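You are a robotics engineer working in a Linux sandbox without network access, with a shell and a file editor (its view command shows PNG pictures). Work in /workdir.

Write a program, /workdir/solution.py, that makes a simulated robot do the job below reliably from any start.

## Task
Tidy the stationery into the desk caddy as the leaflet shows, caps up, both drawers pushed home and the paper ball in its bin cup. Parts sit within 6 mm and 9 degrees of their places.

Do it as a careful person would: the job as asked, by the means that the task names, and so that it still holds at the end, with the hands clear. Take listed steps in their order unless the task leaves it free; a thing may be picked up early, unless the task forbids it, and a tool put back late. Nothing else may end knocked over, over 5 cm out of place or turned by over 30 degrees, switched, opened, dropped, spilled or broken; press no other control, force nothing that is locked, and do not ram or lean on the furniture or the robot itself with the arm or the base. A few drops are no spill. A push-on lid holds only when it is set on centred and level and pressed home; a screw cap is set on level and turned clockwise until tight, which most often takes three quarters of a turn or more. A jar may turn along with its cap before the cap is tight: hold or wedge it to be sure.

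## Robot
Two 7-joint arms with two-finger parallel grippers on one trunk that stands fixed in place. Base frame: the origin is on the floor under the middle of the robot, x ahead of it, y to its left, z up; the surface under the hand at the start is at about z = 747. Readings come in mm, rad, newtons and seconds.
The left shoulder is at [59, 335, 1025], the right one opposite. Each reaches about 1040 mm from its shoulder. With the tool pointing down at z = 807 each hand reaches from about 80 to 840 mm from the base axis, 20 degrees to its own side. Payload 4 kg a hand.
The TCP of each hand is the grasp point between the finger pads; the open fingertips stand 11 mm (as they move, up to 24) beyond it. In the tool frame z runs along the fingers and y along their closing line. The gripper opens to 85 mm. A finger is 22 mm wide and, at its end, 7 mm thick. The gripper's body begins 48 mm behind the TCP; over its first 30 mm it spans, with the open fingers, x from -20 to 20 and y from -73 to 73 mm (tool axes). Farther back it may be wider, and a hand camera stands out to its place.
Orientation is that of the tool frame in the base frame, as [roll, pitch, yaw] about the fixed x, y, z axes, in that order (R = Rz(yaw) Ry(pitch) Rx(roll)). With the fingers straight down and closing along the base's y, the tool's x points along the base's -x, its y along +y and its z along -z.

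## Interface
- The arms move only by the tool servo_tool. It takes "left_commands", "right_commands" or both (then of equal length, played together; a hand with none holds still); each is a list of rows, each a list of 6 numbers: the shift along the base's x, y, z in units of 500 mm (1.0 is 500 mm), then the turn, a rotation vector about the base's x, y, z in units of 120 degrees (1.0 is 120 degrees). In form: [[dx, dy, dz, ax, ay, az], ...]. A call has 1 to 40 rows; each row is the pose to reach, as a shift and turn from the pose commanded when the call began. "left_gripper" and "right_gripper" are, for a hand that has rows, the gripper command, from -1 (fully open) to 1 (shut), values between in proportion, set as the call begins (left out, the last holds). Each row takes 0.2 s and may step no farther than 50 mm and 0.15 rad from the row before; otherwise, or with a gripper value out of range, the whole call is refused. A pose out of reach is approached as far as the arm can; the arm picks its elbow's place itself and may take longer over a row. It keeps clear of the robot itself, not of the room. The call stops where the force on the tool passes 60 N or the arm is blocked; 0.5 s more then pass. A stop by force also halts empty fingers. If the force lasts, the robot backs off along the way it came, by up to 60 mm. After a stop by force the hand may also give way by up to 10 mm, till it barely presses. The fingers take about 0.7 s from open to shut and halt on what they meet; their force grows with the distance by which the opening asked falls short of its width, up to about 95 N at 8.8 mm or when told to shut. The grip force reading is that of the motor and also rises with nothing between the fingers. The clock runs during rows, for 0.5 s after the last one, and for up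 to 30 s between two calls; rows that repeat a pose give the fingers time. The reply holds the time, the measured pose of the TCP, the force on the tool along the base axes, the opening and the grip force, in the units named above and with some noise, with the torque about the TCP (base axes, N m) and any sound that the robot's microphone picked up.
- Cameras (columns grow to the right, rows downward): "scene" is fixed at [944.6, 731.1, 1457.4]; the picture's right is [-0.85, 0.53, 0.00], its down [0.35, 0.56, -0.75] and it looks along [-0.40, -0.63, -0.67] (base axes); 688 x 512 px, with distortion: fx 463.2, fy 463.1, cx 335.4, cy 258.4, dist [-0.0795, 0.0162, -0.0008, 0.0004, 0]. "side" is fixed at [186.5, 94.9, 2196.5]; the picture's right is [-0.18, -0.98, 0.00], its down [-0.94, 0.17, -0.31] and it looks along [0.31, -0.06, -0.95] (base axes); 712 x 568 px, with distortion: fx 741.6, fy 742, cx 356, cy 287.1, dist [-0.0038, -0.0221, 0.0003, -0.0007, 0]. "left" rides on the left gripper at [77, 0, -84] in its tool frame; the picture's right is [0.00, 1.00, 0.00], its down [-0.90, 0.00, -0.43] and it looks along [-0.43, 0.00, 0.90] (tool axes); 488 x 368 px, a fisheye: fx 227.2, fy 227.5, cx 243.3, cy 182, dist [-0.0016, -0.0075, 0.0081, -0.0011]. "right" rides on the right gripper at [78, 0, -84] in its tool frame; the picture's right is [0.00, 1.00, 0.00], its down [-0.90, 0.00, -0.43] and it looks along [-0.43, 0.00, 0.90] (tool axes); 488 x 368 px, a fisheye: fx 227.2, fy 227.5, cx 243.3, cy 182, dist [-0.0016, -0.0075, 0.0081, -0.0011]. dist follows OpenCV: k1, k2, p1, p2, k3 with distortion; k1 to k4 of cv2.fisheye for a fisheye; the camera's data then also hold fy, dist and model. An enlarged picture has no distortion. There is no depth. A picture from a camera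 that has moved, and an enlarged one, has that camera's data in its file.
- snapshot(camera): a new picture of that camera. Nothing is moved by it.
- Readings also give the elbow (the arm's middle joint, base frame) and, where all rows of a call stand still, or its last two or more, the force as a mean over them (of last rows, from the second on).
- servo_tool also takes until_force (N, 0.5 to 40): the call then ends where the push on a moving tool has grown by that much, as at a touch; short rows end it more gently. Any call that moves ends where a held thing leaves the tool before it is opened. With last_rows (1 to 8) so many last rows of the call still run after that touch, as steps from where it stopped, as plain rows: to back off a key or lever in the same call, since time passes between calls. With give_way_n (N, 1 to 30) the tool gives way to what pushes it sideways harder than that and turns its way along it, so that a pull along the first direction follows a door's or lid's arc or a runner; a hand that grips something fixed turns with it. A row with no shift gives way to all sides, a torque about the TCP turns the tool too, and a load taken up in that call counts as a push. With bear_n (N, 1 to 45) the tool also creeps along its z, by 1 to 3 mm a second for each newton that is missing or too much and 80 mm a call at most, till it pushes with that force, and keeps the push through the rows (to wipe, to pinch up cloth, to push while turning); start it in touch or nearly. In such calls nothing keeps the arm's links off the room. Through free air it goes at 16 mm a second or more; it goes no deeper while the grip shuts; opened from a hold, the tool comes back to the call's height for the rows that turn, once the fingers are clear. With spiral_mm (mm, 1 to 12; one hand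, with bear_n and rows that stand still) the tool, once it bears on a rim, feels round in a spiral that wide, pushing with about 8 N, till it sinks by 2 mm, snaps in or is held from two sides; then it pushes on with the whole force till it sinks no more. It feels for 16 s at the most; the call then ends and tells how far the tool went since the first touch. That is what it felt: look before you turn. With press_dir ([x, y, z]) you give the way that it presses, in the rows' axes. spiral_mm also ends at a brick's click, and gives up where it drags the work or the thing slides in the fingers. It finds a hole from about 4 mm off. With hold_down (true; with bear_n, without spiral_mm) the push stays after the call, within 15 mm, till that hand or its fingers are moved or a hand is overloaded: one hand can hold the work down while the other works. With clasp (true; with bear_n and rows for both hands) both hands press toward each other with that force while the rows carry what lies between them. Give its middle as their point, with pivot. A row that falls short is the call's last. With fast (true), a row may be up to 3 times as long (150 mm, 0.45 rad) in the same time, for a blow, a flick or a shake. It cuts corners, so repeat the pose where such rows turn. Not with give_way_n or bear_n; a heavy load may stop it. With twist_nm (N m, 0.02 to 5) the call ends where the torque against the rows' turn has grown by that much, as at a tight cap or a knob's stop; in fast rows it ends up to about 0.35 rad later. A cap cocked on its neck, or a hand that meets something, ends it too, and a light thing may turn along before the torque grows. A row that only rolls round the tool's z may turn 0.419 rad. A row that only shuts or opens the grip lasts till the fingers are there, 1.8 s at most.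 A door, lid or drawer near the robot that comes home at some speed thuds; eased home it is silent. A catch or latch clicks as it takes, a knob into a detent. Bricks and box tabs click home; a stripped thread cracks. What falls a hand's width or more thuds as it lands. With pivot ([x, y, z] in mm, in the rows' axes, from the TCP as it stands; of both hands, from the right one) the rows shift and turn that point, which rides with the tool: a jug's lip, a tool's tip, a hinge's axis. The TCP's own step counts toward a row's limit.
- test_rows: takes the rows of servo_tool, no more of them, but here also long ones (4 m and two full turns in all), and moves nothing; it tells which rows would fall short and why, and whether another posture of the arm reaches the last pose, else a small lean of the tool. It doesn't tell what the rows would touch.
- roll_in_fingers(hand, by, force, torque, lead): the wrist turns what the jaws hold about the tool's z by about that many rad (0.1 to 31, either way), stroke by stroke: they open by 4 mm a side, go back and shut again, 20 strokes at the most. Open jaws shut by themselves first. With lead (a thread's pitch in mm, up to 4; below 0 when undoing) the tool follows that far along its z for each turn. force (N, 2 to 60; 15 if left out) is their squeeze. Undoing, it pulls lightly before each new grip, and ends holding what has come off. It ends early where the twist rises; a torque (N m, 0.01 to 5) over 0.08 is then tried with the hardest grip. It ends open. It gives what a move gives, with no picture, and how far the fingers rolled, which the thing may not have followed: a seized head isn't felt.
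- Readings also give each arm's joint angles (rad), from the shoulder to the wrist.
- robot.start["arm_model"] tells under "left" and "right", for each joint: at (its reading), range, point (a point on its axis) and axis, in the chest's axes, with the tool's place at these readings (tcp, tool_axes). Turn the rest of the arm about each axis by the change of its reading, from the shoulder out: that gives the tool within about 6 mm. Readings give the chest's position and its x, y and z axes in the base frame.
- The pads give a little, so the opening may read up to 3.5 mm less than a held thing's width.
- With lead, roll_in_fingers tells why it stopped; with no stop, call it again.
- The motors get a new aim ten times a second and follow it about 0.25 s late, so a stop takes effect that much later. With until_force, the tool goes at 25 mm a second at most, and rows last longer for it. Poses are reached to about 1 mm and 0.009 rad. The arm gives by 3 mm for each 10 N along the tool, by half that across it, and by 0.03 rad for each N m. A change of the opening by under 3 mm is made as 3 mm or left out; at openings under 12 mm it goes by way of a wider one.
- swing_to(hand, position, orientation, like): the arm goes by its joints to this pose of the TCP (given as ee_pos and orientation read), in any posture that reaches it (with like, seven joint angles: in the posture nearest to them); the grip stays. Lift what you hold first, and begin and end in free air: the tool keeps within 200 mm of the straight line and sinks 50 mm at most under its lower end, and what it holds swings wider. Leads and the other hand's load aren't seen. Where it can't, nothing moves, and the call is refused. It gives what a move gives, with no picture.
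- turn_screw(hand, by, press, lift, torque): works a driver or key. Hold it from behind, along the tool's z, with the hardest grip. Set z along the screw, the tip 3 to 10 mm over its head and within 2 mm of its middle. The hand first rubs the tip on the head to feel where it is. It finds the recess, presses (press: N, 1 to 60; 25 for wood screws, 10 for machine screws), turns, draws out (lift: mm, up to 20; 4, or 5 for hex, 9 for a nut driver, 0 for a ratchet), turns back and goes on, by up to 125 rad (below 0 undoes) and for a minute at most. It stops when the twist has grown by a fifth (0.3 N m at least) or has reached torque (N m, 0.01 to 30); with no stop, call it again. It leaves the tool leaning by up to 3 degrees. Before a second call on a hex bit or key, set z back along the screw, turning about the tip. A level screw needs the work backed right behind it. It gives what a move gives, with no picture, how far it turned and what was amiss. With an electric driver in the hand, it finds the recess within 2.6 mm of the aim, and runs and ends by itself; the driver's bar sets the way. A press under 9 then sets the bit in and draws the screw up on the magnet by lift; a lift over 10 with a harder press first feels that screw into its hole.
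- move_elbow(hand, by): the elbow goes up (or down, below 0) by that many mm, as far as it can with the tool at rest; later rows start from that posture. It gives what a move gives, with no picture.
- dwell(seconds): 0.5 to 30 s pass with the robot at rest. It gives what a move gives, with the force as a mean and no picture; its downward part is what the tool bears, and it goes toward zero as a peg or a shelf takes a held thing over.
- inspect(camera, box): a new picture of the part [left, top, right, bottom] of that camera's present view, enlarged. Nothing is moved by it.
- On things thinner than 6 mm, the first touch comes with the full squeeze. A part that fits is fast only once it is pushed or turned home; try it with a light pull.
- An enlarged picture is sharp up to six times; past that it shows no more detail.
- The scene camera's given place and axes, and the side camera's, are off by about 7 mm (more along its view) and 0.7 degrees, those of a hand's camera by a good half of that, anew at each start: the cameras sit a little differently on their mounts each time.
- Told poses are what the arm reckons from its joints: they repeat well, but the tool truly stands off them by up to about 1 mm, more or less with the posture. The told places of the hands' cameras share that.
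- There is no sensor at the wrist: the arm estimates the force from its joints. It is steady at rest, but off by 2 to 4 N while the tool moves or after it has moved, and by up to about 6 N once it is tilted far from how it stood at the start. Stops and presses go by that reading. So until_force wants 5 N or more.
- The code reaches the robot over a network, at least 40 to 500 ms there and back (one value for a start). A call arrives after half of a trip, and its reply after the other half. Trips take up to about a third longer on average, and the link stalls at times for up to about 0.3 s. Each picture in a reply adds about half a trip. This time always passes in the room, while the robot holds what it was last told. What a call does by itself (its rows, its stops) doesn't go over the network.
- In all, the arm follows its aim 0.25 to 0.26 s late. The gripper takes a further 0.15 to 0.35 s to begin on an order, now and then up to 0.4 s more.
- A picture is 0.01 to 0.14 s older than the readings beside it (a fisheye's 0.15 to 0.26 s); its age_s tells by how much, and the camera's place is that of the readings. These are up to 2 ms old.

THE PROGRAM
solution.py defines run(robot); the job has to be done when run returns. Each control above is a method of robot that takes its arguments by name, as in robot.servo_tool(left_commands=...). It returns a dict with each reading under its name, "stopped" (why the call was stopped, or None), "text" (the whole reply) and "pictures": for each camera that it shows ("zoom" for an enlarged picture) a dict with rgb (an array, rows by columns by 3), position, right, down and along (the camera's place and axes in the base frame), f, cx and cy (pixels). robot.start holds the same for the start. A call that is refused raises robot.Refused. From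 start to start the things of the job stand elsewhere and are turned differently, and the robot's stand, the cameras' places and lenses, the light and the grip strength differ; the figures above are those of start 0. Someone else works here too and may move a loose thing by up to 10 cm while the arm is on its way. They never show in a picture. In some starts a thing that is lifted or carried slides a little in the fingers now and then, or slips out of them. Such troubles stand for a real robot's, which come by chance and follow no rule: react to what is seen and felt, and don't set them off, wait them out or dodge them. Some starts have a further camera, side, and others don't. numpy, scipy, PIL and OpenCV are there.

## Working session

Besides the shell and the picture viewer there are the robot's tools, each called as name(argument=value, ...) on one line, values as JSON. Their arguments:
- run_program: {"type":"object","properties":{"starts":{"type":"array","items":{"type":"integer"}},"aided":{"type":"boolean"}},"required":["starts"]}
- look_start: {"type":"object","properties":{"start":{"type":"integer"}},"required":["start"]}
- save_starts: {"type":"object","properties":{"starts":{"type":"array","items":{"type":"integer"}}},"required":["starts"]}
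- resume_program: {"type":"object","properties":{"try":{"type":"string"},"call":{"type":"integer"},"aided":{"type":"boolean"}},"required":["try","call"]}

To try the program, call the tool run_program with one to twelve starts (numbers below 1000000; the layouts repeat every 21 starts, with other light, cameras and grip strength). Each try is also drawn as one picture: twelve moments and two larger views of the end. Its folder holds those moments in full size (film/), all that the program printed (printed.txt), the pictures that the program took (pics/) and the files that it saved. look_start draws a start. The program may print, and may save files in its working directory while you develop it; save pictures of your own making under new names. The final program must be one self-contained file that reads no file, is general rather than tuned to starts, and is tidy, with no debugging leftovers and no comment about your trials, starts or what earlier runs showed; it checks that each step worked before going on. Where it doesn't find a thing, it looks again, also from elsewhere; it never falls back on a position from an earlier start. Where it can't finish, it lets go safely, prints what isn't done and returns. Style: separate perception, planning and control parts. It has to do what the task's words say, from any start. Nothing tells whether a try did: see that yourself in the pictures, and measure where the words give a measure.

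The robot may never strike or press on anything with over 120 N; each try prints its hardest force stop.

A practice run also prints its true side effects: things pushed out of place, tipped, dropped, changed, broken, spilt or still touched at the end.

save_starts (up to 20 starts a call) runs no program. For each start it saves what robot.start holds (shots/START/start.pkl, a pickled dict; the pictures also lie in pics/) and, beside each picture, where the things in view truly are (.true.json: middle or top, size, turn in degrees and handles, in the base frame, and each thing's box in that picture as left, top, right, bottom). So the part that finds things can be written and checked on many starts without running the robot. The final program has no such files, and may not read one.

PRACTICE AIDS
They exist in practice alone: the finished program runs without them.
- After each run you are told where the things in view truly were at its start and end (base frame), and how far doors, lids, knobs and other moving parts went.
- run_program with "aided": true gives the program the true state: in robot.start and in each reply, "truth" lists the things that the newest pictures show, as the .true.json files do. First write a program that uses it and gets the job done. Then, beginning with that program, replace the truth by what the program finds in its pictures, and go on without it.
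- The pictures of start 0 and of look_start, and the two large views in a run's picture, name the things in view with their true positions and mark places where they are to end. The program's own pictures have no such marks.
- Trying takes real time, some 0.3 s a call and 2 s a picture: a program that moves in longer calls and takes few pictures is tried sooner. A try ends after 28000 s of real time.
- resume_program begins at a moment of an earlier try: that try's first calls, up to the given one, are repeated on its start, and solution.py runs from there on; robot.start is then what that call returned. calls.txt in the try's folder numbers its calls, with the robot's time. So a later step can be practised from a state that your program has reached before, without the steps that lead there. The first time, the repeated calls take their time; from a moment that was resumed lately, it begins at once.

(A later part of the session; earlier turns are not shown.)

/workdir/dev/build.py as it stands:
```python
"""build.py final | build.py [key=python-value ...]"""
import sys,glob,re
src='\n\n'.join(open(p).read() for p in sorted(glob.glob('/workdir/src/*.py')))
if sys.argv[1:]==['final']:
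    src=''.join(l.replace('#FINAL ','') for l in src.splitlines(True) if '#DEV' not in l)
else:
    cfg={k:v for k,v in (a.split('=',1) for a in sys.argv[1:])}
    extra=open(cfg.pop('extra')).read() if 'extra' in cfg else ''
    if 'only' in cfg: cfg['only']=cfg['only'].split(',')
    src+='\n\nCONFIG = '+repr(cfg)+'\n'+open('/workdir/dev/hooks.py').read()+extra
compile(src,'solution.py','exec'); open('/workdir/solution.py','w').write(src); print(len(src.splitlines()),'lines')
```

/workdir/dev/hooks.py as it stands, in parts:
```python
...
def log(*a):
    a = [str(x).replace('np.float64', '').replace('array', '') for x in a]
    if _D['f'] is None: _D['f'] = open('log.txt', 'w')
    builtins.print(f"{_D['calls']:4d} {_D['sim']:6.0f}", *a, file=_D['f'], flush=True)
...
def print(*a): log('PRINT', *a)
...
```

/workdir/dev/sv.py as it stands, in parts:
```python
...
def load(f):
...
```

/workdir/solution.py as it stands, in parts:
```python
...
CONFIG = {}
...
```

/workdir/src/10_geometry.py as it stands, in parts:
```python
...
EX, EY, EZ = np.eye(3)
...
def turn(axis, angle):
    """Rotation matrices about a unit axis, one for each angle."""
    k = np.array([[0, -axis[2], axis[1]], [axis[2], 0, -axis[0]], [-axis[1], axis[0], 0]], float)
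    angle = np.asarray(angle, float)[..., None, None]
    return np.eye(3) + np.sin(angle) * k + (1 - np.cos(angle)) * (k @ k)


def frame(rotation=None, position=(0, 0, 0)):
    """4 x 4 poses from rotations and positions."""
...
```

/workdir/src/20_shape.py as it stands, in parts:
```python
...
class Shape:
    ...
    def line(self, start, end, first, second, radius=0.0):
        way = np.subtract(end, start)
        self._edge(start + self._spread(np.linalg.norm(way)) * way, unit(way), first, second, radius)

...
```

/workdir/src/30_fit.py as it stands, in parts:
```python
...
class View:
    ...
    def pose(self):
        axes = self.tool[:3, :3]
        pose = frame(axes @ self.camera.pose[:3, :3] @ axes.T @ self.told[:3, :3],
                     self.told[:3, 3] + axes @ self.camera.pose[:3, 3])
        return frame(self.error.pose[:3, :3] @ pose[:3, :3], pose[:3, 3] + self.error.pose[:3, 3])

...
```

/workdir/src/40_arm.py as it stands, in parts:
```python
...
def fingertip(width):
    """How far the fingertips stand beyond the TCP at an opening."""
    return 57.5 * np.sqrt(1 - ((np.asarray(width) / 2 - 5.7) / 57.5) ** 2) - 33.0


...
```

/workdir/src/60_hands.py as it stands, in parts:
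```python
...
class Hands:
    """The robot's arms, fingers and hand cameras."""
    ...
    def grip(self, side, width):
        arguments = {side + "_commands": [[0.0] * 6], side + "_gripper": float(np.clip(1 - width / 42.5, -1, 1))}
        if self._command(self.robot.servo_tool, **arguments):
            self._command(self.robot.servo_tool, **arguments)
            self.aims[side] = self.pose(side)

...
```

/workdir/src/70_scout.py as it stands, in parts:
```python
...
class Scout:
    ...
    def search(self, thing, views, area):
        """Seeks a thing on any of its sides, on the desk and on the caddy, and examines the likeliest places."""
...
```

```bash
cd /workdir && cat src/42_grips.py src/44_plan.py
```

```text
GAP = 5.0          # between a pad and the part while the fingers come and go
BACK_OFF = 55.0    # of the open hand along its fingers, before and after a grip
CUP_WALL = 12.0    # the room between the pads that the cup's curved wall needs


@dataclass
class Grips:
    """Ways to hold a part: the tool's poses in the part's frame, the widths held and what each costs."""
    tools: np.ndarray
    widths: np.ndarray
    costs: np.ndarray

    def __add__(self, other):
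        return Grips(np.r_[self.tools, other.tools], np.r_[self.widths, other.widths], np.r_[self.costs, other.costs])


def pinch_grips(part, axis, low, high):
    """Tool pose, width and cost of each sound grip that closes along an axis on the part between two corners."""
    solids, centre = part.shape.bulk.placed(np.eye(4), part.scale), part.shape.centre * part.scale
    corners = np.array(solids.bounds())
    low, high = np.maximum(corners[0], np.multiply(low, part.scale)), np.minimum(corners[1], np.multiply(high, part.scale))
    points = grid(*([0] if along else np.linspace(a + 0.4, b - 0.4, int((b - a) / 1.6) + 2)
                    for a, b, along in zip(low, high, axis)))
    first, last = low @ axis, high @ axis
    enter, leave = np.clip(solids.spans(points + first * axis, points + last * axis), 0, 1) * (last - first) + first
    near, far = np.where(enter < leave, enter, np.inf).min(0), np.where(enter < leave, leave, -np.inf).max(0)
    points, near, far = points[near < far], near[near < far], far[near < far]
    for forward in turn(axis, np.radians(np.arange(0, 360, 15))) @ np.roll(axis, 1):
        side = np.cross(axis, forward)
        u, v = points @ side, points @ forward
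        moving = np.abs(forward) > 0.1
        limit = np.where(forward > 0, corners[1], -corners[0])[moving] - 2.0 - 11 * np.abs(side[moving])
        count = int(max(np.ptp(u) - 14, 0) / 9) // 2 * 2 + 1
        for across in (u.min() + u.max()) / 2 + np.linspace(-1, 1, count) * (count > 1) * (np.ptp(u) / 2 - 6):
            strip = np.abs(u - across) < 11
            deepest = np.min((limit - across * (side * np.sign(forward))[moving]) / np.abs(forward[moving]))
            for tip in np.unique(np.minimum(v[strip].min() + np.array([11, 16, 24, 36]), deepest)):
                under = strip & (v < tip) & (v > tip - 37)
                if under.sum() < 8:
                    continue
                left, right = near[under].min(), far[under].max()
                touch = points[under & (near < left + 0.4) & (far > right - 0.4)]
                if len(touch) < 10 or not 8 < right - left < 66:
                    continue
                bearing = touch.mean(0)
                spread = np.sqrt(np.sum(np.var(touch, 0)))
                lever = np.linalg.norm(np.cross(centre - bearing, axis))
                margin = min(tip - bearing @ forward, 13 - abs(bearing @ side - across))
                cost = (1.5 + 0.05 * lever) / spread + 0.25 * max(6 - margin, 0)
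                position = across * side + (tip - fingertip(right - left)) * forward + (left + right) / 2 * axis
                yield frame(np.c_[side, axis, forward], position), right - left, cost


def all_grips(part):
    """The grips on a part with which nothing but the pads touches it, with the camera on either side."""
    found = [grip for axis, box in part.kind.pinches for grip in pinch_grips(part, axis, *box) if grip[2] < 1.8]
    tools, widths, costs = (np.array(column) for column in zip(*found))
    both = Grips(tools, widths, costs) + Grips(tools @ frame(turn(EZ, np.pi)), widths, costs)
    solids = part.shape.bulk.placed(np.eye(4), part.scale)
    free = solids.clearance(carried(both.tools, hand_balls(both.widths + 3)), 2).min(-1) > 0.9
    free &= solids.clearance(carried(both.tools, hand_balls(both.widths + 2 * GAP)), 2).min(-1) > 0.9
    return Grips(both.tools[free], both.widths[free], both.costs[free])


def pushes(drawer):
    """Tool poses, in a drawer's frame, at which the shut fingers just touch the end of its knob."""
    solids = drawer.shape.solids.placed(np.eye(4), drawer.scale)
    choices = grid(np.arange(0, 360, 30), (0, 15, 22, 30, 45, 60), np.arange(0, 360, 30), (16, 27))
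    choices = choices[(choices[:, 1] > 0) | (choices[:, 0] == 0)]
    axes = Rotation.from_euler("ZYZ", choices[:, :3], degrees=True).as_matrix() @ turn(EX, np.pi)
    pads = (choices[:, 3:] * EZ - 90 * EY) * drawer.scale
    tools = frame(axes, pads - (fingertip(0) - 6) * axes[:, :, 2])[axes[:, 1, 2] > -0.4]
    balls = hand_balls(0.0)
    for _ in range(8):
        clearances = solids.clearance(carried(tools, balls))
        tools = shifted(tools, clearances.min(-1)[:, None] * EY)
    touching = np.take_along_axis(carried(tools, balls), clearances.argmin(-1)[:, None, None], 1)[:, 0]
    on_knob = (np.abs(touching[:, 0]) < 4.5) & (touching[:, 1] < -52 * drawer.scale)
    return tools[(clearances.min(-1) < 0.2) & on_knob]


def cup_grips(caddy):
    """Tool poses, in the caddy's frame, that pinch the wall of its cup."""
    spin, lean, roll = np.radians(grid(np.arange(0, 360, 30), (-30, -15, 0, 15, 30), (0, 180))).T
    axes = turn(EZ, spin) @ turn(EY, lean) @ turn(EX, np.pi) @ turn(EZ, roll)
    return frame(axes, (np.r_[CUP, 94] + 40.3 * turn(EZ, spin)[:, :, 1]) * caddy.scale)
@dataclass
class Stop:
    """A pose at which a part is taken up or let go, with the offsets by which it leaves there."""
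    pose: np.ndarray
    cost: float = 0.0
    out: float = None     # in the caddy: how far short of its seat
    lane: np.ndarray = None


@dataclass
class Reach:
    """One hand at one stop."""
    stop: Stop
    side: str
    tool: np.ndarray
    width: float


@dataclass
class Hold:
    """A part in a hand, with its pose in the tool's frame."""
    side: str
    part: Thing
    inside: np.ndarray
    width: float


class Planner:
    """Finds how to get a part to a goal, by way of the desk where one grip can't do it."""

    REGRIP = 2.5

    def __init__(self, arms, desk):
        self.arms, self.desk = arms, desk
        self._grips = {}

    def grips(self, part):
        if part not in self._grips:
            self._grips[part] = all_grips(part)
        return self._grips[part]

    def seats(self, part):
        """The stops in the caddy. A drawer may be let go part way in, the ball above the cup's floor."""
        return [Stop(self.desk.seat(part, out), 0.01 * out, out) for out in part.kind.outs]

    def spots(self, part, shunned, count=12):
        """Free places on the desk that both hands reach well, spread apart and away from the shunned solids."""
        desk = self.desk
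        hull = cv2.convexHull(desk.ground.astype(np.float32))
        points = grid(np.arange(360, 760, 20), np.arange(-540, 541, 20), [desk.level + 15])
        points = points[[cv2.pointPolygonTest(hull, tuple(point[:2]), True) > -30 for point in points]]
        room, apart = (solids.clearance(as_balls(points, part.radius), most)
                       for solids, most in ((desk.obstacles(part), 90), (shunned, 120)))
        costs = 0.008 * (90 - room) + 0.02 * (120 - apart) + 0.001 * np.linalg.norm(points[:, :2] - (500, 0), axis=1)
        chosen = []
        for i in np.argsort(costs):
            spread = all(np.linalg.norm(points[i] - points[j]) > 75 for j in chosen)
            if min(room[i], apart[i]) > 4 and len(chosen) < count and spread:
                chosen.append(i)
        return points[chosen] - 15 * EZ, costs[chosen]

    def rests(self, part, shunned=Solids()):
        """The stops at which a part may be set down on the desk."""
        kind, stops = part.kind, []
        spots, costs = self.spots(part, shunned)
        level = kind.slides and part.pose[2, 2] > 0.9
        for rank, up in enumerate(kind.ups[:1 if level else kind.steady]):
            count = 12 // min(kind.turns, 12) if abs(up[2]) else 12
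            for pose in part.resting(up, np.arange(count) * np.pi / 6):
                stops += [Stop(shifted(pose, spot), cost + 0.3 * (rank > 0)) for spot, cost in zip(spots, costs)]
        return stops

    def lane(self, part, stop, ignored=()):
        """The offsets along which a part leaves a stop for free air; None if something stands in that way."""
        desk, corners = self.desk, [np.zeros(3)]
        if stop.out is not None:
            corners.append(desk.way(part) * (part.kind.depth * part.scale - stop.out + 14))
        around, skin = desk.obstacles(part, *ignored), part.skin(stop.pose)
        for rise in range(0 if corners[-1][2] else 45, 150, 15):
            top = corners[-1] + rise * EZ
            if around.clearance(skin + np.r_[top, 0]).min() > 10:
                break
        lane = np.array(corners + [top])
        if stop.out is not None:
            swept = skin + as_balls(along(lane, 12))[:, None]
            seated = [other for other in desk.parts if other.seated]
            if desk.solids(part, desk.caddy, *seated, *ignored).clearance(swept).min() < 5:
                return None
        return lane

    def rate(self, arm, tools, widths, lane, solids, opening=2 * GAP):
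        """Postures at the lane's end and their costs, for a hand that works at each of the tool poses."""
        joints, costs = np.zeros((len(tools), 2 * len(arm.SWIVELS), 7)), np.full((len(tools), 2 * len(arm.SWIVELS)), np.inf)
        back = -tools[:, None, :3, 2] * np.linspace(0, BACK_OFF, 4)[:, None] * (opening > 0)
        offsets = np.broadcast_to(along(lane, 18), (len(tools),) + along(lane, 18).shape)
        room, alive = np.full(len(tools), 8.0), np.arange(len(tools))
        for extra, shifts in ((opening, back[:, :1]), (opening, back[:, 1:]), (0, offsets)):
            balls = carried(tools[alive], hand_balls(widths[alive] + extra))[:, None] + as_balls(shifts[alive])[:, :, None]
            floor = np.min(balls[..., 2] - balls[..., 3], (1, 2), initial=np.inf) - self.desk.level
            room[alive] = np.minimum(room[alive], solids.clearance(balls, 8).min((1, 2), initial=8))
            alive = alive[(room[alive] > 0.8) & (floor > 0.8)]
        if len(alive):
            poses = [shifted(tools[alive], shift) for shift in (back[alive, -1], *lane)]
            found, strains = (np.array(column) for column in zip(*map(arm.postures, poses)))
            strain = strains.max(0) + 0.3 * np.ptp(found, axis=0).max(-1) ** 2
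            strain[np.ptp(found, axis=0).max(-1) > 1.1] = np.inf
            strain[solids.clearance(arm.link_balls(found[1])[1], 15).min(-1) < 12] = np.inf
            joints[alive], costs[alive] = found[-1], strain + 1.5 * (1 - room[alive, None] / 8) ** 2
        return joints, costs

    def guess(self, part, grips, stops):
        """A lower bound on the cost of each twin of each grip of each hand at each stop."""
        held = part.kind.twins[:, None] @ grips.tools
        low = carried(held, hand_balls(grips.widths)[:, LOWEST])
        bounds = np.full((len(stops), len(self.arms)) + held.shape[:2], np.inf, np.float32)
        for bound, stop in zip(bounds, stops):
            down = held[..., :3, 2] @ -stop.pose[2, :3]
            fit_ = down > -0.1
            fit_[fit_] = np.min(low[fit_] @ np.r_[stop.pose[2, :3], -1], -1) + stop.pose[2, 3] > self.desk.level + 0.8
            tools = stop.pose @ held[fit_]
            for row, arm in zip(bound, self.arms.values()):
                span = np.linalg.norm(arm.wrist(tools) - arm.shoulder, axis=-1)
                row[fit_] = np.where(span < arm.reach, 0.8 * (1 - down[fit_]) + (span / arm.reach) ** 12, np.inf)
            yield bound

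    def push(self, drawer, stroke, ignored=()):
        """The cost, the side and the pose of the tool with shut fingers that best push a drawer home over a stroke."""
        desk = self.desk
        tools, way = desk.seat(drawer) @ pushes(drawer), desk.way(drawer)
        heights = tools[:, 2, 3] + fingertip(0) * tools[:, 2, 2] - desk.level
        lane = np.array([np.zeros(3), stroke * way, stroke * way + 50 * EZ])
        costs = [self.rate(arm, tools, np.zeros(len(tools)), lane, desk.obstacles(drawer, *ignored), 0)[1].min(-1)
                 + 1.5 * np.abs(0.3 + tools[:, :3, 2] @ way) + 0.03 * heights for arm in self.arms.values()]
        hand, best = np.unravel_index(np.argmin(costs), np.shape(costs))
        return np.min(costs), list(self.arms)[hand], tools[best]

    def effort(self, part, ignored=()):
        """What it would cost to get a part into its seat if the ignored parts weren't there."""
        reaches, cost = self.plan(part, self.seats(part), ignored=ignored)
        if reaches and part.kind.slides:
            cost += self.push(part, reaches[-1].stop.out + 12, ignored)[0]
        return cost

    def blockers(self, part):
        """The fewest loose parts that have to go before a part can get to its seat; None if that doesn't help."""
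        if np.isfinite(self.effort(part)):
            return []
        mouth = self.desk.seat(part, 100)[:3, 3]
        going = sorted((other for other in self.desk.loose() if other is not part),
                       key=lambda other: -min(np.linalg.norm(other.middle - site) for site in (mouth, part.middle)))
        cost = self.effort(part, going)
        if not np.isfinite(cost):
            return None
        for other in list(going):
            fewer = [each for each in going if each is not other]
            if self.effort(part, fewer) <= cost + self.REGRIP + 1:
                going = fewer
        return going[::-1]

    def awkwardness(self, poses):
        """By how many mm the work at the caddy would be too far off, or too near the leaflet, at each of the poses."""
        desk = self.desk
        points = apply(poses, np.r_[grid((-75, 75), (-45, 45), [50]), grid((-30, 30), [FRONT - 90], [20])])
        shoulders = np.array([arm.shoulder for arm in self.arms.values()])
        spans = np.linalg.norm(points[:, :, None, :2] - shoulders[:, :2], axis=-1)
        room = (desk.leaflet + desk.unseen).clearance(as_balls(points), 130)
        return np.max([spans.min(-1) - 800, spans.max(-1) - 960, 125 - room], (0, 2))

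    def haul(self):
        """The poses through which to drag the caddy to a handier place, by the least way and past the fewest parts."""
        desk, caddy = self.desk, self.desk.caddy
        cup = apply(caddy.pose, [np.r_[CUP, 0] * caddy.scale])[0]
        moves = grid(np.arange(-240, 81, 20), np.arange(-200, 201, 20), [0], np.radians(np.arange(-90, 91, 10)))
        moves = moves[:, None] * np.linspace(0, 1, 7)[:, None]
        paths = frame(turn(EZ, moves[..., 3]), cup + moves[..., :3]) @ shifted(caddy.pose, -cup)
        costs = np.linalg.norm(apply(paths[:, -1], [caddy.shape.centre])[:, 0] - caddy.middle, axis=1) / 50
        costs += 2 * np.abs(moves[:, -1, 3]) + self.awkwardness(paths[:, -1]).clip(0) / 8
        best = np.argsort(costs)[:120]
        costs = costs[best] + [1.5 * len(self.swept(path)[0]) for path in paths[best]]
        return paths[best[costs.argmin()]]

    def swept(self, path):
        """The loose parts that lie in the room that the caddy needs along a path, and that room."""
        solids = sum((self.desk.caddy.shape.solids.placed(pose, self.desk.caddy.scale) for pose in path[1:]),
                     self.desk.footprint(path[-1]))
        return [part for part in self.desk.loose() if solids.clearance(part.skin(part.pose), 9).min() < 8], solids

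    def handle(self, path):
        """The side, and the tool's pose in the caddy's frame, that best drag the caddy along a path."""
        desk, grips = self.desk, cup_grips(self.desk.caddy)
        riding, widths = [part for part in desk.parts if part.seated], np.full(len(grips), CUP_WALL)
        lane, costs = np.array([np.zeros(3), 10 * EZ]), []
        for arm in self.arms.values():
            rated = [self.rate(arm, path[0] @ grips, widths, lane, desk.obstacles(desk.caddy))]
            rated += [self.rate(arm, pose @ grips, widths, lane, desk.obstacles(desk.caddy, *riding)) for pose in path[3::3]]
            joints, strains = (np.array(column) for column in zip(*rated))
            costs.append(np.min(strains.max(0) + 0.3 * np.ptp(joints, axis=0).max(-1) ** 2, -1) + grips[:, 2, 2])
        if not np.isfinite(np.min(costs)):
            raise Setback("no hand can drag the caddy")
        hand, best = np.unravel_index(np.argmin(costs), np.shape(costs))
        return list(self.arms)[hand], grips[best]

    def plan(self, part, goals, hold=None, ignored=()):
        """The reaches, in turn taking up and letting go, that bring the part to one of the goals, and their cost."""
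        if not goals:
            return None, np.inf
        grips, solids = self.grips(part), self.desk.obstacles(part, *ignored)
        if hold:
            grips = grips + Grips(inverse(hold.inside)[None], np.array([hold.width]), np.zeros(1))
        search = Regrips(self, part, grips, solids, ignored)
        start = None if hold else search.add([Stop(part.pose)])[0]
        first = np.full((len(self.arms), len(grips.costs)), np.inf if hold else 0.0)
        if hold:
            first[list(self.arms).index(hold.side), -1] = 0
        ends = search.add(goals)
        reaches, cost = search.best(start, first.ravel(), [], ends)
        if cost > self.REGRIP + 3:
            between = search.add(self.rests(part))
            reaches, cost = search.best(start, first.ravel(), between, ends)
        return reaches, cost


def along(corners, step):
    """Points at most a step apart on the lines through the corners."""
    pieces = [np.linspace(a, b, int(np.linalg.norm(b - a) / step) + 2)[1:] for a, b in zip(corners, corners[1:])]
    return np.concatenate([corners[:1], *pieces])


class Regrips:
    """A cheapest-way search over stops and holds (a hand with a grip) that checks only what it comes to use."""

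    def __init__(self, planner, part, grips, solids, ignored):
        self.planner, self.part, self.grips, self.solids, self.ignored = planner, part, grips, solids, ignored
        self.stops = []
        self.costs = np.zeros((0, len(planner.arms) * len(grips.costs)), np.float32)
        self.twins = np.zeros(self.costs.shape, np.int8)     # the best twin, or -1 while unchecked
        self.hold_costs = np.tile(grips.costs, len(planner.arms)).astype(np.float32)
        self.bounds = []

    def add(self, stops):
        costs = [bound.min(1).ravel() for bound in self.planner.guess(self.part, self.grips, stops)]
        self.costs = np.r_[self.costs, np.reshape(costs, (-1, self.costs.shape[1]))]
        self.twins = np.r_[self.twins, np.full((len(stops), self.costs.shape[1]), -1, np.int8)]
        self.stops += stops
        return list(range(len(self.stops) - len(stops), len(self.stops)))

    def check(self, index, holds):
        """Replaces the guessed costs of some holds at a stop by the true ones."""
        stop, count = self.stops[index], len(self.grips.costs)
        if stop.lane is None:
            stop.lane = self.planner.lane(self.part, stop, self.ignored)
        if stop.lane is None:
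            self.costs[index], self.twins[index] = np.inf, 0
            return
        bounds = next(self.planner.guess(self.part, self.grips, [stop]))
        for hand, arm in enumerate(self.planner.arms.values()):
            grips = holds[holds // count == hand] % count
            costs = bounds[hand][:, grips]
            twin, column = np.nonzero(np.isfinite(costs))
            tools = stop.pose @ self.part.kind.twins[twin] @ self.grips.tools[grips[column]]
            costs[twin, column] += self.planner.rate(arm, tools, self.grips.widths[grips[column]], stop.lane,
                                                     self.solids)[1].min(-1)
            self.costs[index, hand * count + grips] = costs.min(0)
            self.twins[index, hand * count + grips] = costs.argmin(0)

    def cheapest(self, start, first, between, ends):
        """The cheapest chain as things are known: its links (stop, hold, cost of each hold there) and its cost."""
        fixed = np.array([stop.cost for stop in self.stops], np.float32)[:, None]
        so_far = [(first if start is None else self.costs[start]) + self.hold_costs]
        arrivals, middle = [], self.costs[between]
        for _ in range(3 if between else 0):
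            arrivals.append((so_far[-1] + middle).min(1, keepdims=True) + fixed[between] + self.planner.REGRIP)
            so_far.append((arrivals[-1] + middle).min(0) + self.hold_costs)
        totals = np.array(so_far)[:, None] + (self.costs[ends] + fixed[ends])
        layer, end, hold = np.unravel_index(totals.argmin(), totals.shape)
        links = [(ends[end], hold, totals[layer, end])]
        for layer in range(layer, 0, -1):
            row = np.argmin(arrivals[layer - 1][:, 0] + middle[:, hold])
            links.append((between[row], hold, links[-1][2] - so_far[layer] + middle[row] + self.hold_costs))
            hold = np.argmin(so_far[layer - 1] + middle[row])
            links.append((between[row], hold, so_far[layer - 1] + middle[row]))
        if start is not None:
            links.append((start, hold, links[-1][2]))
        return links[::-1], totals.min()

    def best(self, start, first, between, ends):
        for _ in range(400):
            with np.errstate(invalid="ignore"):
                links, cost = self.cheapest(start, first, between, ends)
            unchecked = [link for link in links if self.twins[link[:2]] < 0]
            if not np.isfinite(cost):
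                break
            if not unchecked:
                return [self.reach(index, hold) for index, hold, _ in links], float(cost)
            outer = [link for link in unchecked if link[0] not in between]
            for index, hold, merits in outer or unchecked:
                open_ = np.flatnonzero((self.twins[index] < 0) & np.isfinite(merits))
                batch = (300 if outer else 60) // int(np.sqrt(self.part.kind.turns))
                self.check(index, np.union1d(open_[np.argsort(merits[open_])[:batch]], [hold]))
        return None, np.inf

    def reach(self, index, hold):
        hand, grip = divmod(hold, len(self.grips.costs))
        stop = self.stops[index]
        tool = stop.pose @ self.part.kind.twins[self.twins[index, hold]] @ self.grips.tools[grip]
        return Reach(stop, list(self.planner.arms)[hand], tool, self.grips.widths[grip])
```

```bash
cd /workdir && cat dev/cat.py; ls runs/017_start63/v03[5-9]*; W=4 S=488 python3 dev/cat.py 017_start63 0354 0360 0378; cat runs/017_start63/calls.txt | sed -n 378,384p | cut -c1-400
```

```text
"""cat.py folder name... -> my/a.png (pictures packed in rows, 3 wide unless W=)"""
import sys,glob,cv2,numpy as np,os
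W=int(os.environ.get('W',3)); S=int(os.environ.get('S',400)); tiles=[]
for n in sys.argv[2:]:
    for f in sorted(glob.glob(f'/workdir/runs/{sys.argv[1]}*/v*{n}*.jpg')):
        im=cv2.imread(f)
        for r in range(0,im.shape[0],488):
            for c in range(0,im.shape[1],488):
                t=cv2.resize(im[r:r+488,c:c+488],(S,S),interpolation=cv2.INTER_AREA); cv2.putText(t,os.path.basename(f)[1:-4],(4,14),0,.45,(255,0,255),1); tiles.append(t)
while len(tiles)%W: tiles.append(0*tiles[0])
cv2.imwrite('/workdir/my/a.png',np.vstack([np.hstack(tiles[i:i+W]) for i in range(0,len(tiles),W)]))
runs/017_start63/v0354_glance.jpg
runs/017_start63/v0360_held.jpg
runs/017_start63/v0374_held.jpg
runs/017_start63/v0378_held.jpg
runs/017_start63/v0393_examine.jpg
runs/017_start63/v0395_examine.jpg
runs/017_start63/v0396_glance.jpg
runs/017_start63/v0397_glance.jpg
runs/017_start63/v0398_glance.jpg
runs/017_start63/v0399_glance.jpg
378 714.5 s inspect
379 717.5 s servo_tool
380 719.4 s servo_tool
381 720.9 s servo_tool
382 722.3 s servo_tool
383 724.3 s servo_tool
384 727.6 s swing_to
```

View /workdir/my/a.png

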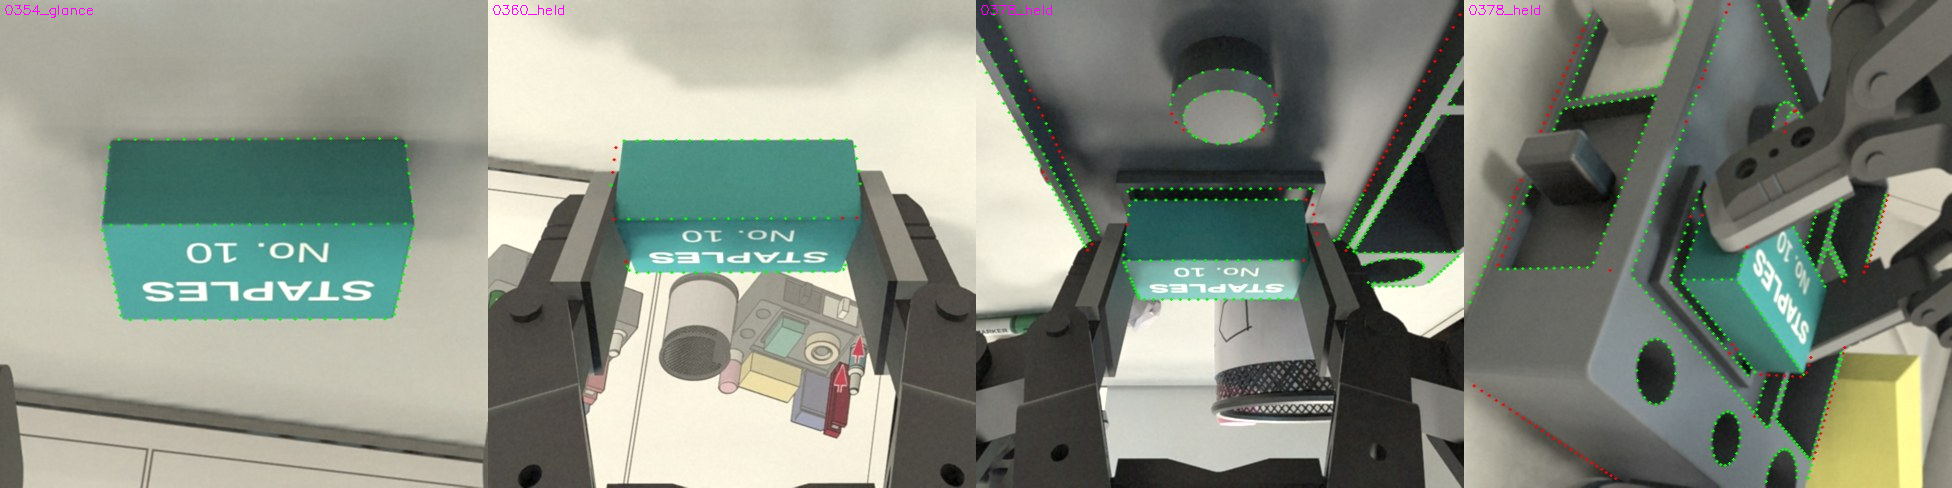

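```bash
cd /workdir && python3 -c "
import json,glob
f=sorted(glob.glob('shots/0/pics/*scene*.true.json'))[0]; d=json.load(open(f)); d=d if isinstance(d,list) else d.get('things',d)
print(d[3]); print([t['name'] for t in d])" ; cat > dev/x_crush.py <<'E'

def _crush(robot):
    hands = Hands(robot); T = robot.start['truth']
    def one(t, long_axis, most):
        c = np.array(t['centre'], float); side = 'left' if c[1] > 0 else 'right'
        size = np.array(t['size'][:2]); k = int(size.argmax() if long_axis else size.argmin()); w = size[k]
        yaw = np.radians(t['yaw']) + (0 if k == 1 else np.pi / 2); yaw = (yaw + np.pi / 2) % np.pi - np.pi / 2
        R = turn(EZ, yaw) @ np.diag([1.0, -1, -1]); foot, top = t['foot_top_z']
        z = max(foot + 4, top - 20) + fingertip(w - 10)
        log('THING', t['name'], t['size'], 'axis', k)
        def sw(p):
            r = robot.swing_to(hand=side, position=list(map(float, p)), orientation=Rotation.from_matrix(R).as_euler('xyz').tolist()); hands.reading = r; hands.aims[side] = hands.pose(side)
        hands.grip(side, w + 12); sw([c[0], c[1], foot + 200])
        hands.line(side, frame(R, [c[0], c[1], z]), 15, None)
        for short in np.arange(1.5, most, 3.05):
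            hands.grip(side, w - short)
            if hands.reading.get('heard'): break
            if short < 2:
                r = robot.dwell(seconds=2); log('   after 2 s', r[side + '_gripper_width'], r[side + '_finger_force'], r.get('heard'))
        hands.grip(side, w + 12); hands.line(side, frame(R, [c[0], c[1], foot + 220]), 25, None)
    long_axis = int(robot.start['left_ee_pos'][2] * 10) % 2
    for name, most in (('staple box', 25), ('paper ball', 20), ('memo block', 15), ('sticky tape', 15)):
        for t in [t for t in T if t['name'] == name][:1]:
            try: one(t, long_axis and name == 'staple box', most)
            except Exception as e: log('ERR', e)
CONFIG['main'] = _crush
E
python3 dev/build.py extra=dev/x_crush.py
```

```text
{'name': 'memo block', 'centre': [831.0, 6.0, 782.0], 'size': [70.0, 33.0, 70.0], 'yaw': -30.0, 'tilt': 0, 'foot_top_z': [747.0, 818.0], 'box': [171, 270, 214, 306]}
['desk caddy', 'pocket punch', 'pocket stapler', 'memo block', 'paste stick', 'correction fluid', 'board marker', 'board marker', 'sticky tape', 'staple box', 'clip drawer', 'clip drawer', 'paper ball', 'desk caddy leaflet']
2738 lines
```

run_program(starts=[63,69,79,66,65,67], aided=true)

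```text
start 63: the program ran to its end; ended at 89 s after 40 calls; force stops 0; side effects: none; picture: runs/018_start63/film.png
truly, at the start (base frame, mm): desk caddy middle [715.0, -39.0, 794.0], turned -82.0 degrees; pocket punch middle [471.0, 182.0, 764.0], turned -16.0 degrees; pocket stapler middle [440.0, 316.0, 761.0], turned 23.0 degrees; memo block middle [831.0, 6.0, 782.0], turned -30.0 degrees; paste stick middle [737.0, -209.0, 793.0], turned -130.0 degrees; correction fluid middle [587.0, 103.0, 782.0], turned -170.0 degrees; board marker middle [554.0, -330.0, 756.0], turned -68.0 degrees; board marker middle [591.0, -395.0, 756.0], turned 109.0 degrees; sticky tape middle [514.0, 67.0, 755.0], turned 173.0 degrees; staple box middle [640.0, 423.0, 757.0], turned -152.0 degrees; clip drawer middle [684.0, 238.0, 764.0], turned 42.0 degrees; clip drawer middle [519.0, -55.0, 764.0], turned -141.0 degrees; paper ball middle [671.0, -244.0, 763.0], turned -83.0 degrees
truly, at the end (base frame, mm): desk caddy middle [715.0, -39.0, 794.0], turned -82.0 degrees; pocket punch middle [471.0, 182.0, 764.0], turned -16.0 degrees; pocket stapler middle [440.0, 316.0, 761.0], turned 23.0 degrees; memo block middle [831.0, 6.0, 782.0], turned -30.0 degrees; paste stick middle [737.0, -209.0, 793.0], turned -130.0 degrees; correction fluid middle [587.0, 103.0, 782.0], turned -170.0 degrees; board marker middle [554.0, -330.0, 756.0], turned -68.0 degrees; board marker middle [591.0, -395.0, 756.0], turned 109.0 degrees; sticky tape middle [513.0, 67.0, 755.0], turned 173.0 degrees; staple box middle [684.0, 493.0, 757.0], turned -151.0 degrees; clip drawer middle [684.0, 238.0, 764.0], turned 42.0 degrees; clip drawer middle [519.0,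 -55.0, 764.0], turned -141.0 degrees; paper ball middle [671.0, -244.0, 763.0], turned -84.0 degrees; end desk cable flap middle [1006.0, -184.0, 757.0], turned to 9.4 degrees (shut 0.0, open 95.0)
truly, parts that move: end desk cable flap turns from 0 (shut) to 95 (open) degrees: 9.4 at the start, 9.4 to 9.4 on the way, 9.4 at the end

start 69: the program ran to its end; ended at 66 s after 32 calls; force stops 0; side effects: none; picture: runs/018_start69/film.png
truly, at the start (base frame, mm): desk caddy middle [694.0, -152.0, 805.0], turned 93.0 degrees; pocket punch middle [458.0, 88.0, 775.0], turned -175.0 degrees; pocket stapler middle [681.0, 190.0, 773.0], turned 96.0 degrees; memo block middle [757.0, -419.0, 794.0], turned -46.0 degrees; paste stick middle [814.0, -138.0, 804.0], turned -130.0 degrees; correction fluid middle [567.0, 280.0, 793.0], turned 125.0 degrees; board marker middle [481.0, -338.0, 768.0], turned -121.0 degrees; board marker middle [630.0, -482.0, 768.0], turned 79.0 degrees; sticky tape middle [724.0, 54.0, 766.0], turned 28.0 degrees; staple box middle [586.0, 409.0, 768.0], turned -5.0 degrees; clip drawer middle [619.0, 47.0, 775.0], turned 100.0 degrees; clip drawer middle [552.0, -85.0, 775.0], turned -152.0 degrees; paper ball middle [578.0, -208.0, 774.0], turned -101.0 degrees
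truly, at the end (base frame, mm): desk caddy middle [694.0, -152.0, 805.0], turned 93.0 degrees; pocket punch middle [458.0, 88.0, 775.0], turned -175.0 degrees; pocket stapler middle [681.0, 190.0, 773.0], turned 96.0 degrees; memo block middle [757.0, -419.0, 794.0], turned -46.0 degrees; paste stick middle [814.0, -138.0, 804.0], turned -130.0 degrees; correction fluid middle [567.0, 280.0, 793.0], turned 125.0 degrees; board marker middle [481.0, -338.0, 768.0], turned -121.0 degrees; board marker middle [630.0, -482.0, 768.0], turned 79.0 degrees; sticky tape middle [724.0, 54.0, 766.0], turned 28.0 degrees; staple box middle [586.0, 409.0, 768.0], turned -5.0 degrees; clip drawer middle [619.0, 47.0, 775.0], turned 100.0 degrees; clip drawer middle [552.0, -85.0, 775.0], turned -152.0 degrees; paper ball middle [578.0, -209.0, 774.0], turned -106.0 degrees; desk caddy leaflet middle [860.0, 279.0, 885.0], turned -84.0 degrees; end desk cable flap middle [942.0, -289.0, 759.0], turned to -0.0 degrees (shut 0.0, open 95.0)
truly, parts that move: end desk cable flap turns from 0 (shut) to 95 (open) degrees: -0 at the start, -0 to -0 on the way, -0 at the end

start 79: the program ran to its end; ended at 97 s after 50 calls; force stops 0; side effects: none; picture: runs/018_start79/film.png
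truly, at the start (base frame, mm): desk caddy middle [770.0, -100.0, 803.0], turned -163.0 degrees; pocket punch middle [431.0, 232.0, 772.0], turned -90.0 degrees; pocket stapler middle [712.0, 290.0, 769.0], turned 130.0 degrees; memo block middle [433.0, -13.0, 791.0], turned 125.0 degrees; paste stick middle [756.0, -278.0, 801.0], turned -102.0 degrees; correction fluid middle [580.0, -64.0, 790.0], turned -111.0 degrees; board marker middle [524.0, -346.0, 764.0], turned -96.0 degrees; board marker middle [636.0, -410.0, 764.0], turned 84.0 degrees; sticky tape middle [684.0, 446.0, 762.0], turned -7.0 degrees; staple box middle [532.0, 323.0, 764.0], turned -99.0 degrees; clip drawer middle [593.0, 133.0, 771.0], turned 20.0 degrees; clip drawer middle [542.0, -158.0, 771.0], turned -59.0 degrees; paper ball middle [677.0, -283.0, 770.0], turned -113.0 degrees
truly, at the end (base frame, mm): desk caddy middle [770.0, -100.0, 803.0], turned -163.0 degrees; pocket punch middle [431.0, 232.0, 772.0], turned -90.0 degrees; pocket stapler middle [712.0, 290.0, 769.0], turned 130.0 degrees; memo block middle [433.0, -13.0, 791.0], turned 125.0 degrees; paste stick middle [756.0, -278.0, 801.0], turned -102.0 degrees; correction fluid middle [580.0, -64.0, 790.0], turned -111.0 degrees; board marker middle [524.0, -346.0, 764.0], turned -96.0 degrees; board marker middle [636.0, -410.0, 764.0], turned 84.0 degrees; sticky tape middle [683.0, 446.0, 762.0], turned -7.0 degrees; staple box middle [532.0, 323.0, 764.0], turned -99.0 degrees; clip drawer middle [593.0, 133.0, 771.0], turned 20.0 degrees; clip drawer middle [542.0, -158.0, 771.0], turned -59.0 degrees; paper ball middle [677.0, -283.0, 770.0], turned -114.0 degrees; desk caddy leaflet middle [902.0, 227.0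, 891.0], turned -94.0 degrees
truly, parts that move: end desk cable flap turns from 0 (shut) to 95 (open) degrees: -0 at the start, -0 to -0 on the way, -0 at the end

start 66: the program ran to its end; ended at 100 s after 49 calls; force stops 0; side effects: none; picture: runs/018_start66/film.png
truly, at the start (base frame, mm): desk caddy middle [705.0, -52.0, 791.0], turned -98.0 degrees; pocket punch middle [717.0, 239.0, 759.0], turned 12.0 degrees; pocket stapler middle [646.0, 425.0, 756.0], turned 158.0 degrees; memo block middle [717.0, -343.0, 779.0], turned -114.0 degrees; paste stick middle [762.0, -264.0, 790.0], turned 64.0 degrees; correction fluid middle [872.0, -24.0, 778.0], turned -55.0 degrees; board marker middle [560.0, -331.0, 751.0], turned -95.0 degrees; board marker middle [621.0, -423.0, 751.0], turned 68.0 degrees; sticky tape middle [597.0, 153.0, 749.0], turned 65.0 degrees; staple box middle [526.0, 417.0, 751.0], turned 10.0 degrees; clip drawer middle [517.0, 17.0, 759.0], turned -19.0 degrees; clip drawer middle [530.0, -143.0, 759.0], turned -106.0 degrees; paper ball middle [521.0, -237.0, 758.0], turned -131.0 degrees
truly, at the end (base frame, mm): desk caddy middle [705.0, -52.0, 791.0], turned -98.0 degrees; pocket punch middle [717.0, 239.0, 759.0], turned 12.0 degrees; pocket stapler middle [646.0, 425.0, 756.0], turned 158.0 degrees; memo block middle [717.0, -343.0, 779.0], turned -114.0 degrees; paste stick middle [762.0, -264.0, 790.0], turned 64.0 degrees; correction fluid middle [872.0, -24.0, 778.0], turned -55.0 degrees; board marker middle [560.0, -331.0, 751.0], turned -95.0 degrees; board marker middle [621.0, -423.0, 751.0], turned 68.0 degrees; sticky tape middle [597.0, 152.0, 749.0], turned 65.0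 degrees; staple box middle [526.0, 417.0, 751.0], turned 10.0 degrees; clip drawer middle [517.0, 17.0, 759.0], turned -19.0 degrees; clip drawer middle [530.0, -143.0, 759.0], turned -106.0 degrees; paper ball middle [521.0, -237.0, 758.0], turned -132.0 degrees; end desk cable flap middle [940.0, -296.0, 751.0], turned to 9.5 degrees (shut 0.0, open 95.0); desk caddy leaflet middle [991.0, 261.0, 866.0], turned -88.0 degrees
truly, parts that move: end desk cable flap turns from 0 (shut) to 95 (open) degrees: 9.5 at the start, 9.5 to 9.5 on the way, 9.5 at the end

start 65: the program ran to its end; ended at 53 s after 28 calls; force stops 0; side effects: none; picture: runs/018_start65/film.png
truly, at the start (base frame, mm): desk caddy middle [753.0, -181.0, 795.0], turned -103.0 degrees; pocket punch middle [628.0, 209.0, 764.0], turned -156.0 degrees; pocket stapler middle [584.0, 365.0, 761.0], turned 3.0 degrees; memo block middle [716.0, -446.0, 783.0], turned 165.0 degrees; paste stick middle [672.0, -510.0, 794.0], turned 72.0 degrees; correction fluid middle [643.0, -81.0, 783.0], turned 139.0 degrees; board marker middle [480.0, -284.0, 756.0], turned -121.0 degrees; board marker middle [458.0, -448.0, 756.0], turned 67.0 degrees; sticky tape middle [821.0, 99.0, 754.0], turned 161.0 degrees; staple box middle [778.0, 325.0, 756.0], turned 155.0 degrees; clip drawer middle [513.0, 71.0, 764.0], turned -11.0 degrees; clip drawer middle [478.0, -146.0, 764.0], turned -89.0 degrees; paper ball middle [653.0, -360.0, 763.0], turned -135.0 degrees
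truly, at the end (base frame, mm): desk caddy middle [753.0, -181.0, 795.0], turned -103.0 degrees; pocket punch middle [628.0, 209.0, 764.0], turned -156.0 degrees; pocket stapler middle [584.0, 365.0, 761.0], turned 3.0 degrees; memo block middle [717.0, -446.0, 783.0], turned 165.0 degrees; paste stick middle [672.0, -510.0, 794.0], turned 72.0 degrees; correction fluid middle [643.0, -81.0, 783.0], turned 139.0 degrees; board marker middle [480.0, -284.0, 756.0], turned -121.0 degrees; board marker middle [458.0, -448.0, 756.0], turned 67.0 degrees; sticky tape middle [821.0, 99.0, 754.0], turned 161.0 degrees; staple box middle [778.0, 325.0, 756.0], turned 155.0 degrees; clip drawer middle [513.0, 71.0, 764.0], turned -11.0 degrees; clip drawer middle [478.0, -146.0, 764.0], turned -89.0 degrees; paper ball middle [652.0, -361.0, 763.0], turned -136.0 degrees; end desk cable flap middle [944.0, -419.0, 758.0], turned to 11.8 degrees (shut 0.0, open 95.0)
truly, parts that move: end desk cable flap turns from 0 (shut) to 95 (open) degrees: 11.8 at the start, 11.8 to 11.8 on the way, 11.8 at the end

start 67: the program ran to its end; ended at 52 s after 28 calls; force stops 0; side effects: none; picture: runs/018_start67/film.png
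truly, at the start (base frame, mm): desk caddy middle [705.0, -232.0, 798.0], turned -105.0 degrees; pocket punch middle [513.0, -242.0, 767.0], turned 30.0 degrees; pocket stapler middle [663.0, 41.0, 764.0], turned -154.0 degrees; memo block middle [662.0, -542.0, 786.0], turned 80.0 degrees; paste stick middle [549.0, -406.0, 796.0], turned -88.0 degrees; correction fluid middle [751.0, -418.0, 785.0], turned -14.0 degrees; board marker middle [467.0, -485.0, 759.0], turned -104.0 degrees; board marker middle [581.0, -606.0, 759.0], turned 72.0 degrees; sticky tape middle [837.0, 145.0, 757.0], turned -1.0 degrees; staple box middle [768.0, 59.0, 759.0], turned 111.0 degrees; clip drawer middle [569.0, -136.0, 767.0], turned 87.0 degrees; clip drawer middle [488.0, -377.0, 767.0], turned 172.0 degrees; paper ball middle [637.0, -416.0, 766.0], turned -78.0 degrees
truly, at the end (base frame, mm): desk caddy middle [705.0, -232.0, 798.0], turned -105.0 degrees; pocket punch middle [513.0, -242.0, 767.0], turned 30.0 degrees; pocket stapler middle [663.0, 41.0, 764.0], turned -154.0 degrees; memo block middle [661.0, -542.0, 786.0], turned 80.0 degrees; paste stick middle [549.0, -406.0, 796.0], turned -88.0 degrees; correction fluid middle [751.0, -418.0, 785.0], turned -14.0 degrees; board marker middle [467.0, -485.0, 759.0], turned -104.0 degrees; board marker middle [581.0, -606.0, 759.0], turned 72.0 degrees; sticky tape middle [837.0, 145.0, 757.0], turned -1.0 degrees; staple box middle [768.0, 59.0, 759.0], turned 111.0 degrees; clip drawer middle [569.0, -136.0, 767.0], turned 87.0 degrees; clip drawer middle [488.0, -377.0, 767.0], turned 172.0 degrees; paper ball middle [637.0, -417.0, 766.0], turned -79.0 degrees; end desk cable flap middle [900.0, -550.0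, 750.0], turned to -0.0 degrees (shut 0.0, open 95.0)
truly, parts that move: end desk cable flap turns from 0 (shut) to 95 (open) degrees: -0 at the start, -0 to -0 on the way, -0 at the end
```

```bash
cd /workdir/runs && python3 - <<'E'
import re,glob
for p in sorted(glob.glob('018_*/log.txt')):
    print('\n==',p,end='')
    for l in open(p):
        if 'THING' in l: print('\n ',l.split('THING')[1].strip(),end=': ')
        elif 'SOUND' in l or 'ERR' in l: print(l[12:].strip(),end=' | ')
        elif 'after' in l: print('(2s',*l.split()[-3:-1],end=') ')
        else:
            m=re.search(r'line  \w 1 \[0. 0. 0.\].* w ([\d.]+) ([\d.]+) ([\d.]+)',l)
            if m: print(f"{m.group(3)}>{m.group(1)} {m.group(2)}N",end=' | ')
E
```

```text
== 018_start63/log.txt
  staple box [31.0, 52.0, 19.0] axis 0: 43.0>42.8 0.1N | 29.5>29.6 0.1N | (2s 29.6 0.1) 26.4>26.8 0.1N | 23.4>23.6 0.1N | 20.4>20.7 0.0N | 17.3>17.7 0.1N | 14.2>14.8 0.1N | 11.2>11.6 0.0N | 8.2>7.2 0.0N | 43.0>43.5 0.0N | 
  paper ball [32.0, 35.0, 31.0] axis 0: 44.0>44.1 0.0N | 30.5>30.8 0.6N | (2s 30.8 1.0) 27.4>29.3 2.7N | 24.4>27.2 5.6N | 21.4>26.0 9.2N | 18.3>24.9 12.1N | 15.3>23.6 17.7N | 12.2>23.6 18.1N | 44.0>44.5 0.0N | 
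  memo block [70.0, 33.0, 70.0] axis 1: 45.0>43.1 0.1N | ERR it found no way there; nothing moved | 
  sticky tape [46.0, 46.0, 15.0] axis 0: 58.0>58.3 0.1N | 44.5>46.4 3.4N | (2s 46.4 2.9) 41.5>46.4 19.4N | 38.4>46.4 19.9N | 35.4>46.4 18.8N | 32.3>46.4 19.6N | 58.0>58.3 0.1N | 
== 018_start65/log.txt
  staple box [33.0, 54.0, 19.0] axis 1: 66.0>66.3 0.0N | ERR it found no way there; nothing moved | 
  paper ball [34.0, 36.0, 33.0] axis 0: 46.0>45.9 0.0N | 32.5>32.4 0.3N | (2s 32.4 0.7) 29.4>29.7 1.9N | 26.4>26.7 5.4N | 23.4>24.9 9.1N | 20.3>22.8 21.4N | 17.2>21.6 34.1N | 14.2>21.3 53.0N | 46.0>46.5 0.0N | 
  memo block [74.0, 35.0, 74.0] axis 1: 47.0>46.5 0.0N | 33.5>34.8 25.5N | (2s 34.8 25.2) 30.4>34.8 42.9N | 27.4>34.8 86.9N | 24.4>34.8 86.7N | 21.3>34.8 87.1N | 47.0>47.1 0.5N | 
  sticky tape [49.0, 49.0, 16.0] axis 0: 61.0>61.2 0.2N | ERR it found no way there; nothing moved | 
== 018_start66/log.txt
  staple box [34.0, 55.0, 20.0] axis 0: 46.0>46.4 0.1N | 32.5>33.5 5.8N | (2s 33.5 5.9) 29.4>33.1 26.9N | 26.4>33.1 48.0N | 23.4>33.1 61.0N | 20.3>33.1 61.3N | 17.2>33.1 61.2N | 14.2>33.1 61.6N | 11.2>33.1 61.3N | 46.0>46.1 0.1N | 
  paper ball [34.0, 37.0, 33.0] axis 0: 46.0>46.4 0.1N | 32.5>32.4 0.0N | (2s 32.4 0.5) 29.4>29.5 1.1N | 26.4>26.3 3.1N | 23.4>24.5 5.2N | 20.3>22.7 11.5N | 17.2>21.6 22.9N | 14.2>20.9 37.8N | 46.0>46.4 0.0N | 
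  memo block [75.0, 36.0, 75.0] axis 1: 48.0>46.4 0.1N | 34.5>35.6 6.1N | (2s 35.6 5.6) 31.4>35.6 28.8N | 28.4>35.6 48.7N | 25.4>35.6 61.7N | 22.3>35.6 62.4N | 48.0>47.5 0.1N | 
  sticky tape [49.0, 49.0, 16.0] axis 0: 61.0>60.8 0.1N | 47.5>49.3 17.0N | (2s 49.3 16.8) 44.5>49.3 29.7N | 41.4>49.3 48.4N | 38.4>49.3 62.2N | 35.3>49.3 62.6N | 61.0>61.2 0.0N | 
== 018_start67/log.txt
  staple box [32.0, 53.0, 19.0] axis 0: 44.0>44.4 0.0N | ERR it found no way there; nothing moved | 
  paper ball [33.0, 36.0, 32.0] axis 0: 45.0>45.2 0.3N | 31.5>31.6 1.4N | (2s 31.6 1.4) 28.4>28.8 7.0N | 25.4>26.8 14.5N | 22.4>25.2 22.4N | 19.3>23.6 37.6N | 16.2>22.4 56.7N | 13.2>21.6 81.0N | 45.0>44.8 0.6N | 
  memo block [72.0, 34.0, 72.0] axis 1: 46.0>44.8 0.0N | 32.5>34.0 25.3N | (2s 34.0 25.4) 29.4>34.0 51.5N | 26.4>34.0 88.6N | 23.4>34.0 88.5N | 20.3>34.0 88.7N | 46.0>46.0 0.0N | 
  sticky tape [47.0, 47.0, 15.0] axis 0: 59.0>59.6 0.1N | ERR it found no way there; nothing moved | 
== 018_start69/log.txt
  staple box [32.0, 52.0, 19.0] axis 0: 44.0>44.9 0.0N | 30.5>31.7 5.4N | (2s 31.7 6.0) 27.4>30.8 44.2N | 24.4>30.8 86.4N | 21.4>30.8 86.7N | 18.3>30.8 86.5N | 15.3>30.8 86.4N | 12.2>30.8 85.9N | 9.2>30.8 87.1N | 44.0>44.4 0.1N | 
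  paper ball [32.0, 35.0, 31.0] axis 0: 44.0>44.0 0.1N | 30.5>31.2 0.7N | (2s 31.2 0.6) 27.4>28.4 5.0N | 27.4>28.4 4.6N | 24.4>25.3 12.6N | 21.4>23.1 31.8N | 18.3>22.4 29.5N | 15.3>21.1 55.1N | 12.2>20.5 85.6N | 44.0>44.0 0.5N | 
  memo block [71.0, 33.0, 71.0] axis 1: 45.0>44.0 0.1N | ERR it found no way there; nothing moved | 
  sticky tape [46.0, 46.0, 15.0] axis 0: 58.0>58.3 0.0N | ERR it found no way there; nothing moved | 
== 018_start79/log.txt
  staple box [32.0, 53.0, 19.0] axis 0: 44.0>44.3 0.1N | 30.5>32.5 3.9N | (2s 32.5 3.9) 27.4>31.9 13.0N | 24.4>31.9 22.8N | 21.4>31.9 22.6N | 18.3>31.9 22.4N | 15.3>31.9 22.8N | 12.2>31.9 22.9N | 9.2>31.9 22.8N | 44.0>44.0 0.0N | 
  paper ball [33.0, 36.0, 32.0] axis 0: 45.0>45.3 0.0N | 31.5>31.6 1.0N | (2s 31.6 0.3) 28.4>28.5 2.0N | 25.4>30.7 12.2N | 25.4>26.7 3.2N | 22.4>24.5 6.9N | 19.3>23.2 11.2N | 16.2>22.3 14.3N | 13.2>21.7 21.3N | 45.0>45.3 0.0N | 
  memo block [72.0, 34.0, 72.0] axis 1: 46.0>45.3 0.0N | 32.5>34.4 18.9N | (2s 34.4 17.8) 29.4>34.4 18.7N | 26.4>34.4 23.3N | 23.4>34.4 23.9N | 20.3>34.4 23.0N | 46.0>45.6 0.1N | 
  sticky tape [48.0, 48.0, 15.0] axis 0: 60.0>60.1 0.1N | 46.5>47.7 1.2N | (2s 47.7 0.8) 43.5>47.7 17.5N | 40.4>47.7 23.6N | 37.4>47.7 23.1N | 34.3>47.7 23.6N | 60.0>60.8 0.1N | 
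```

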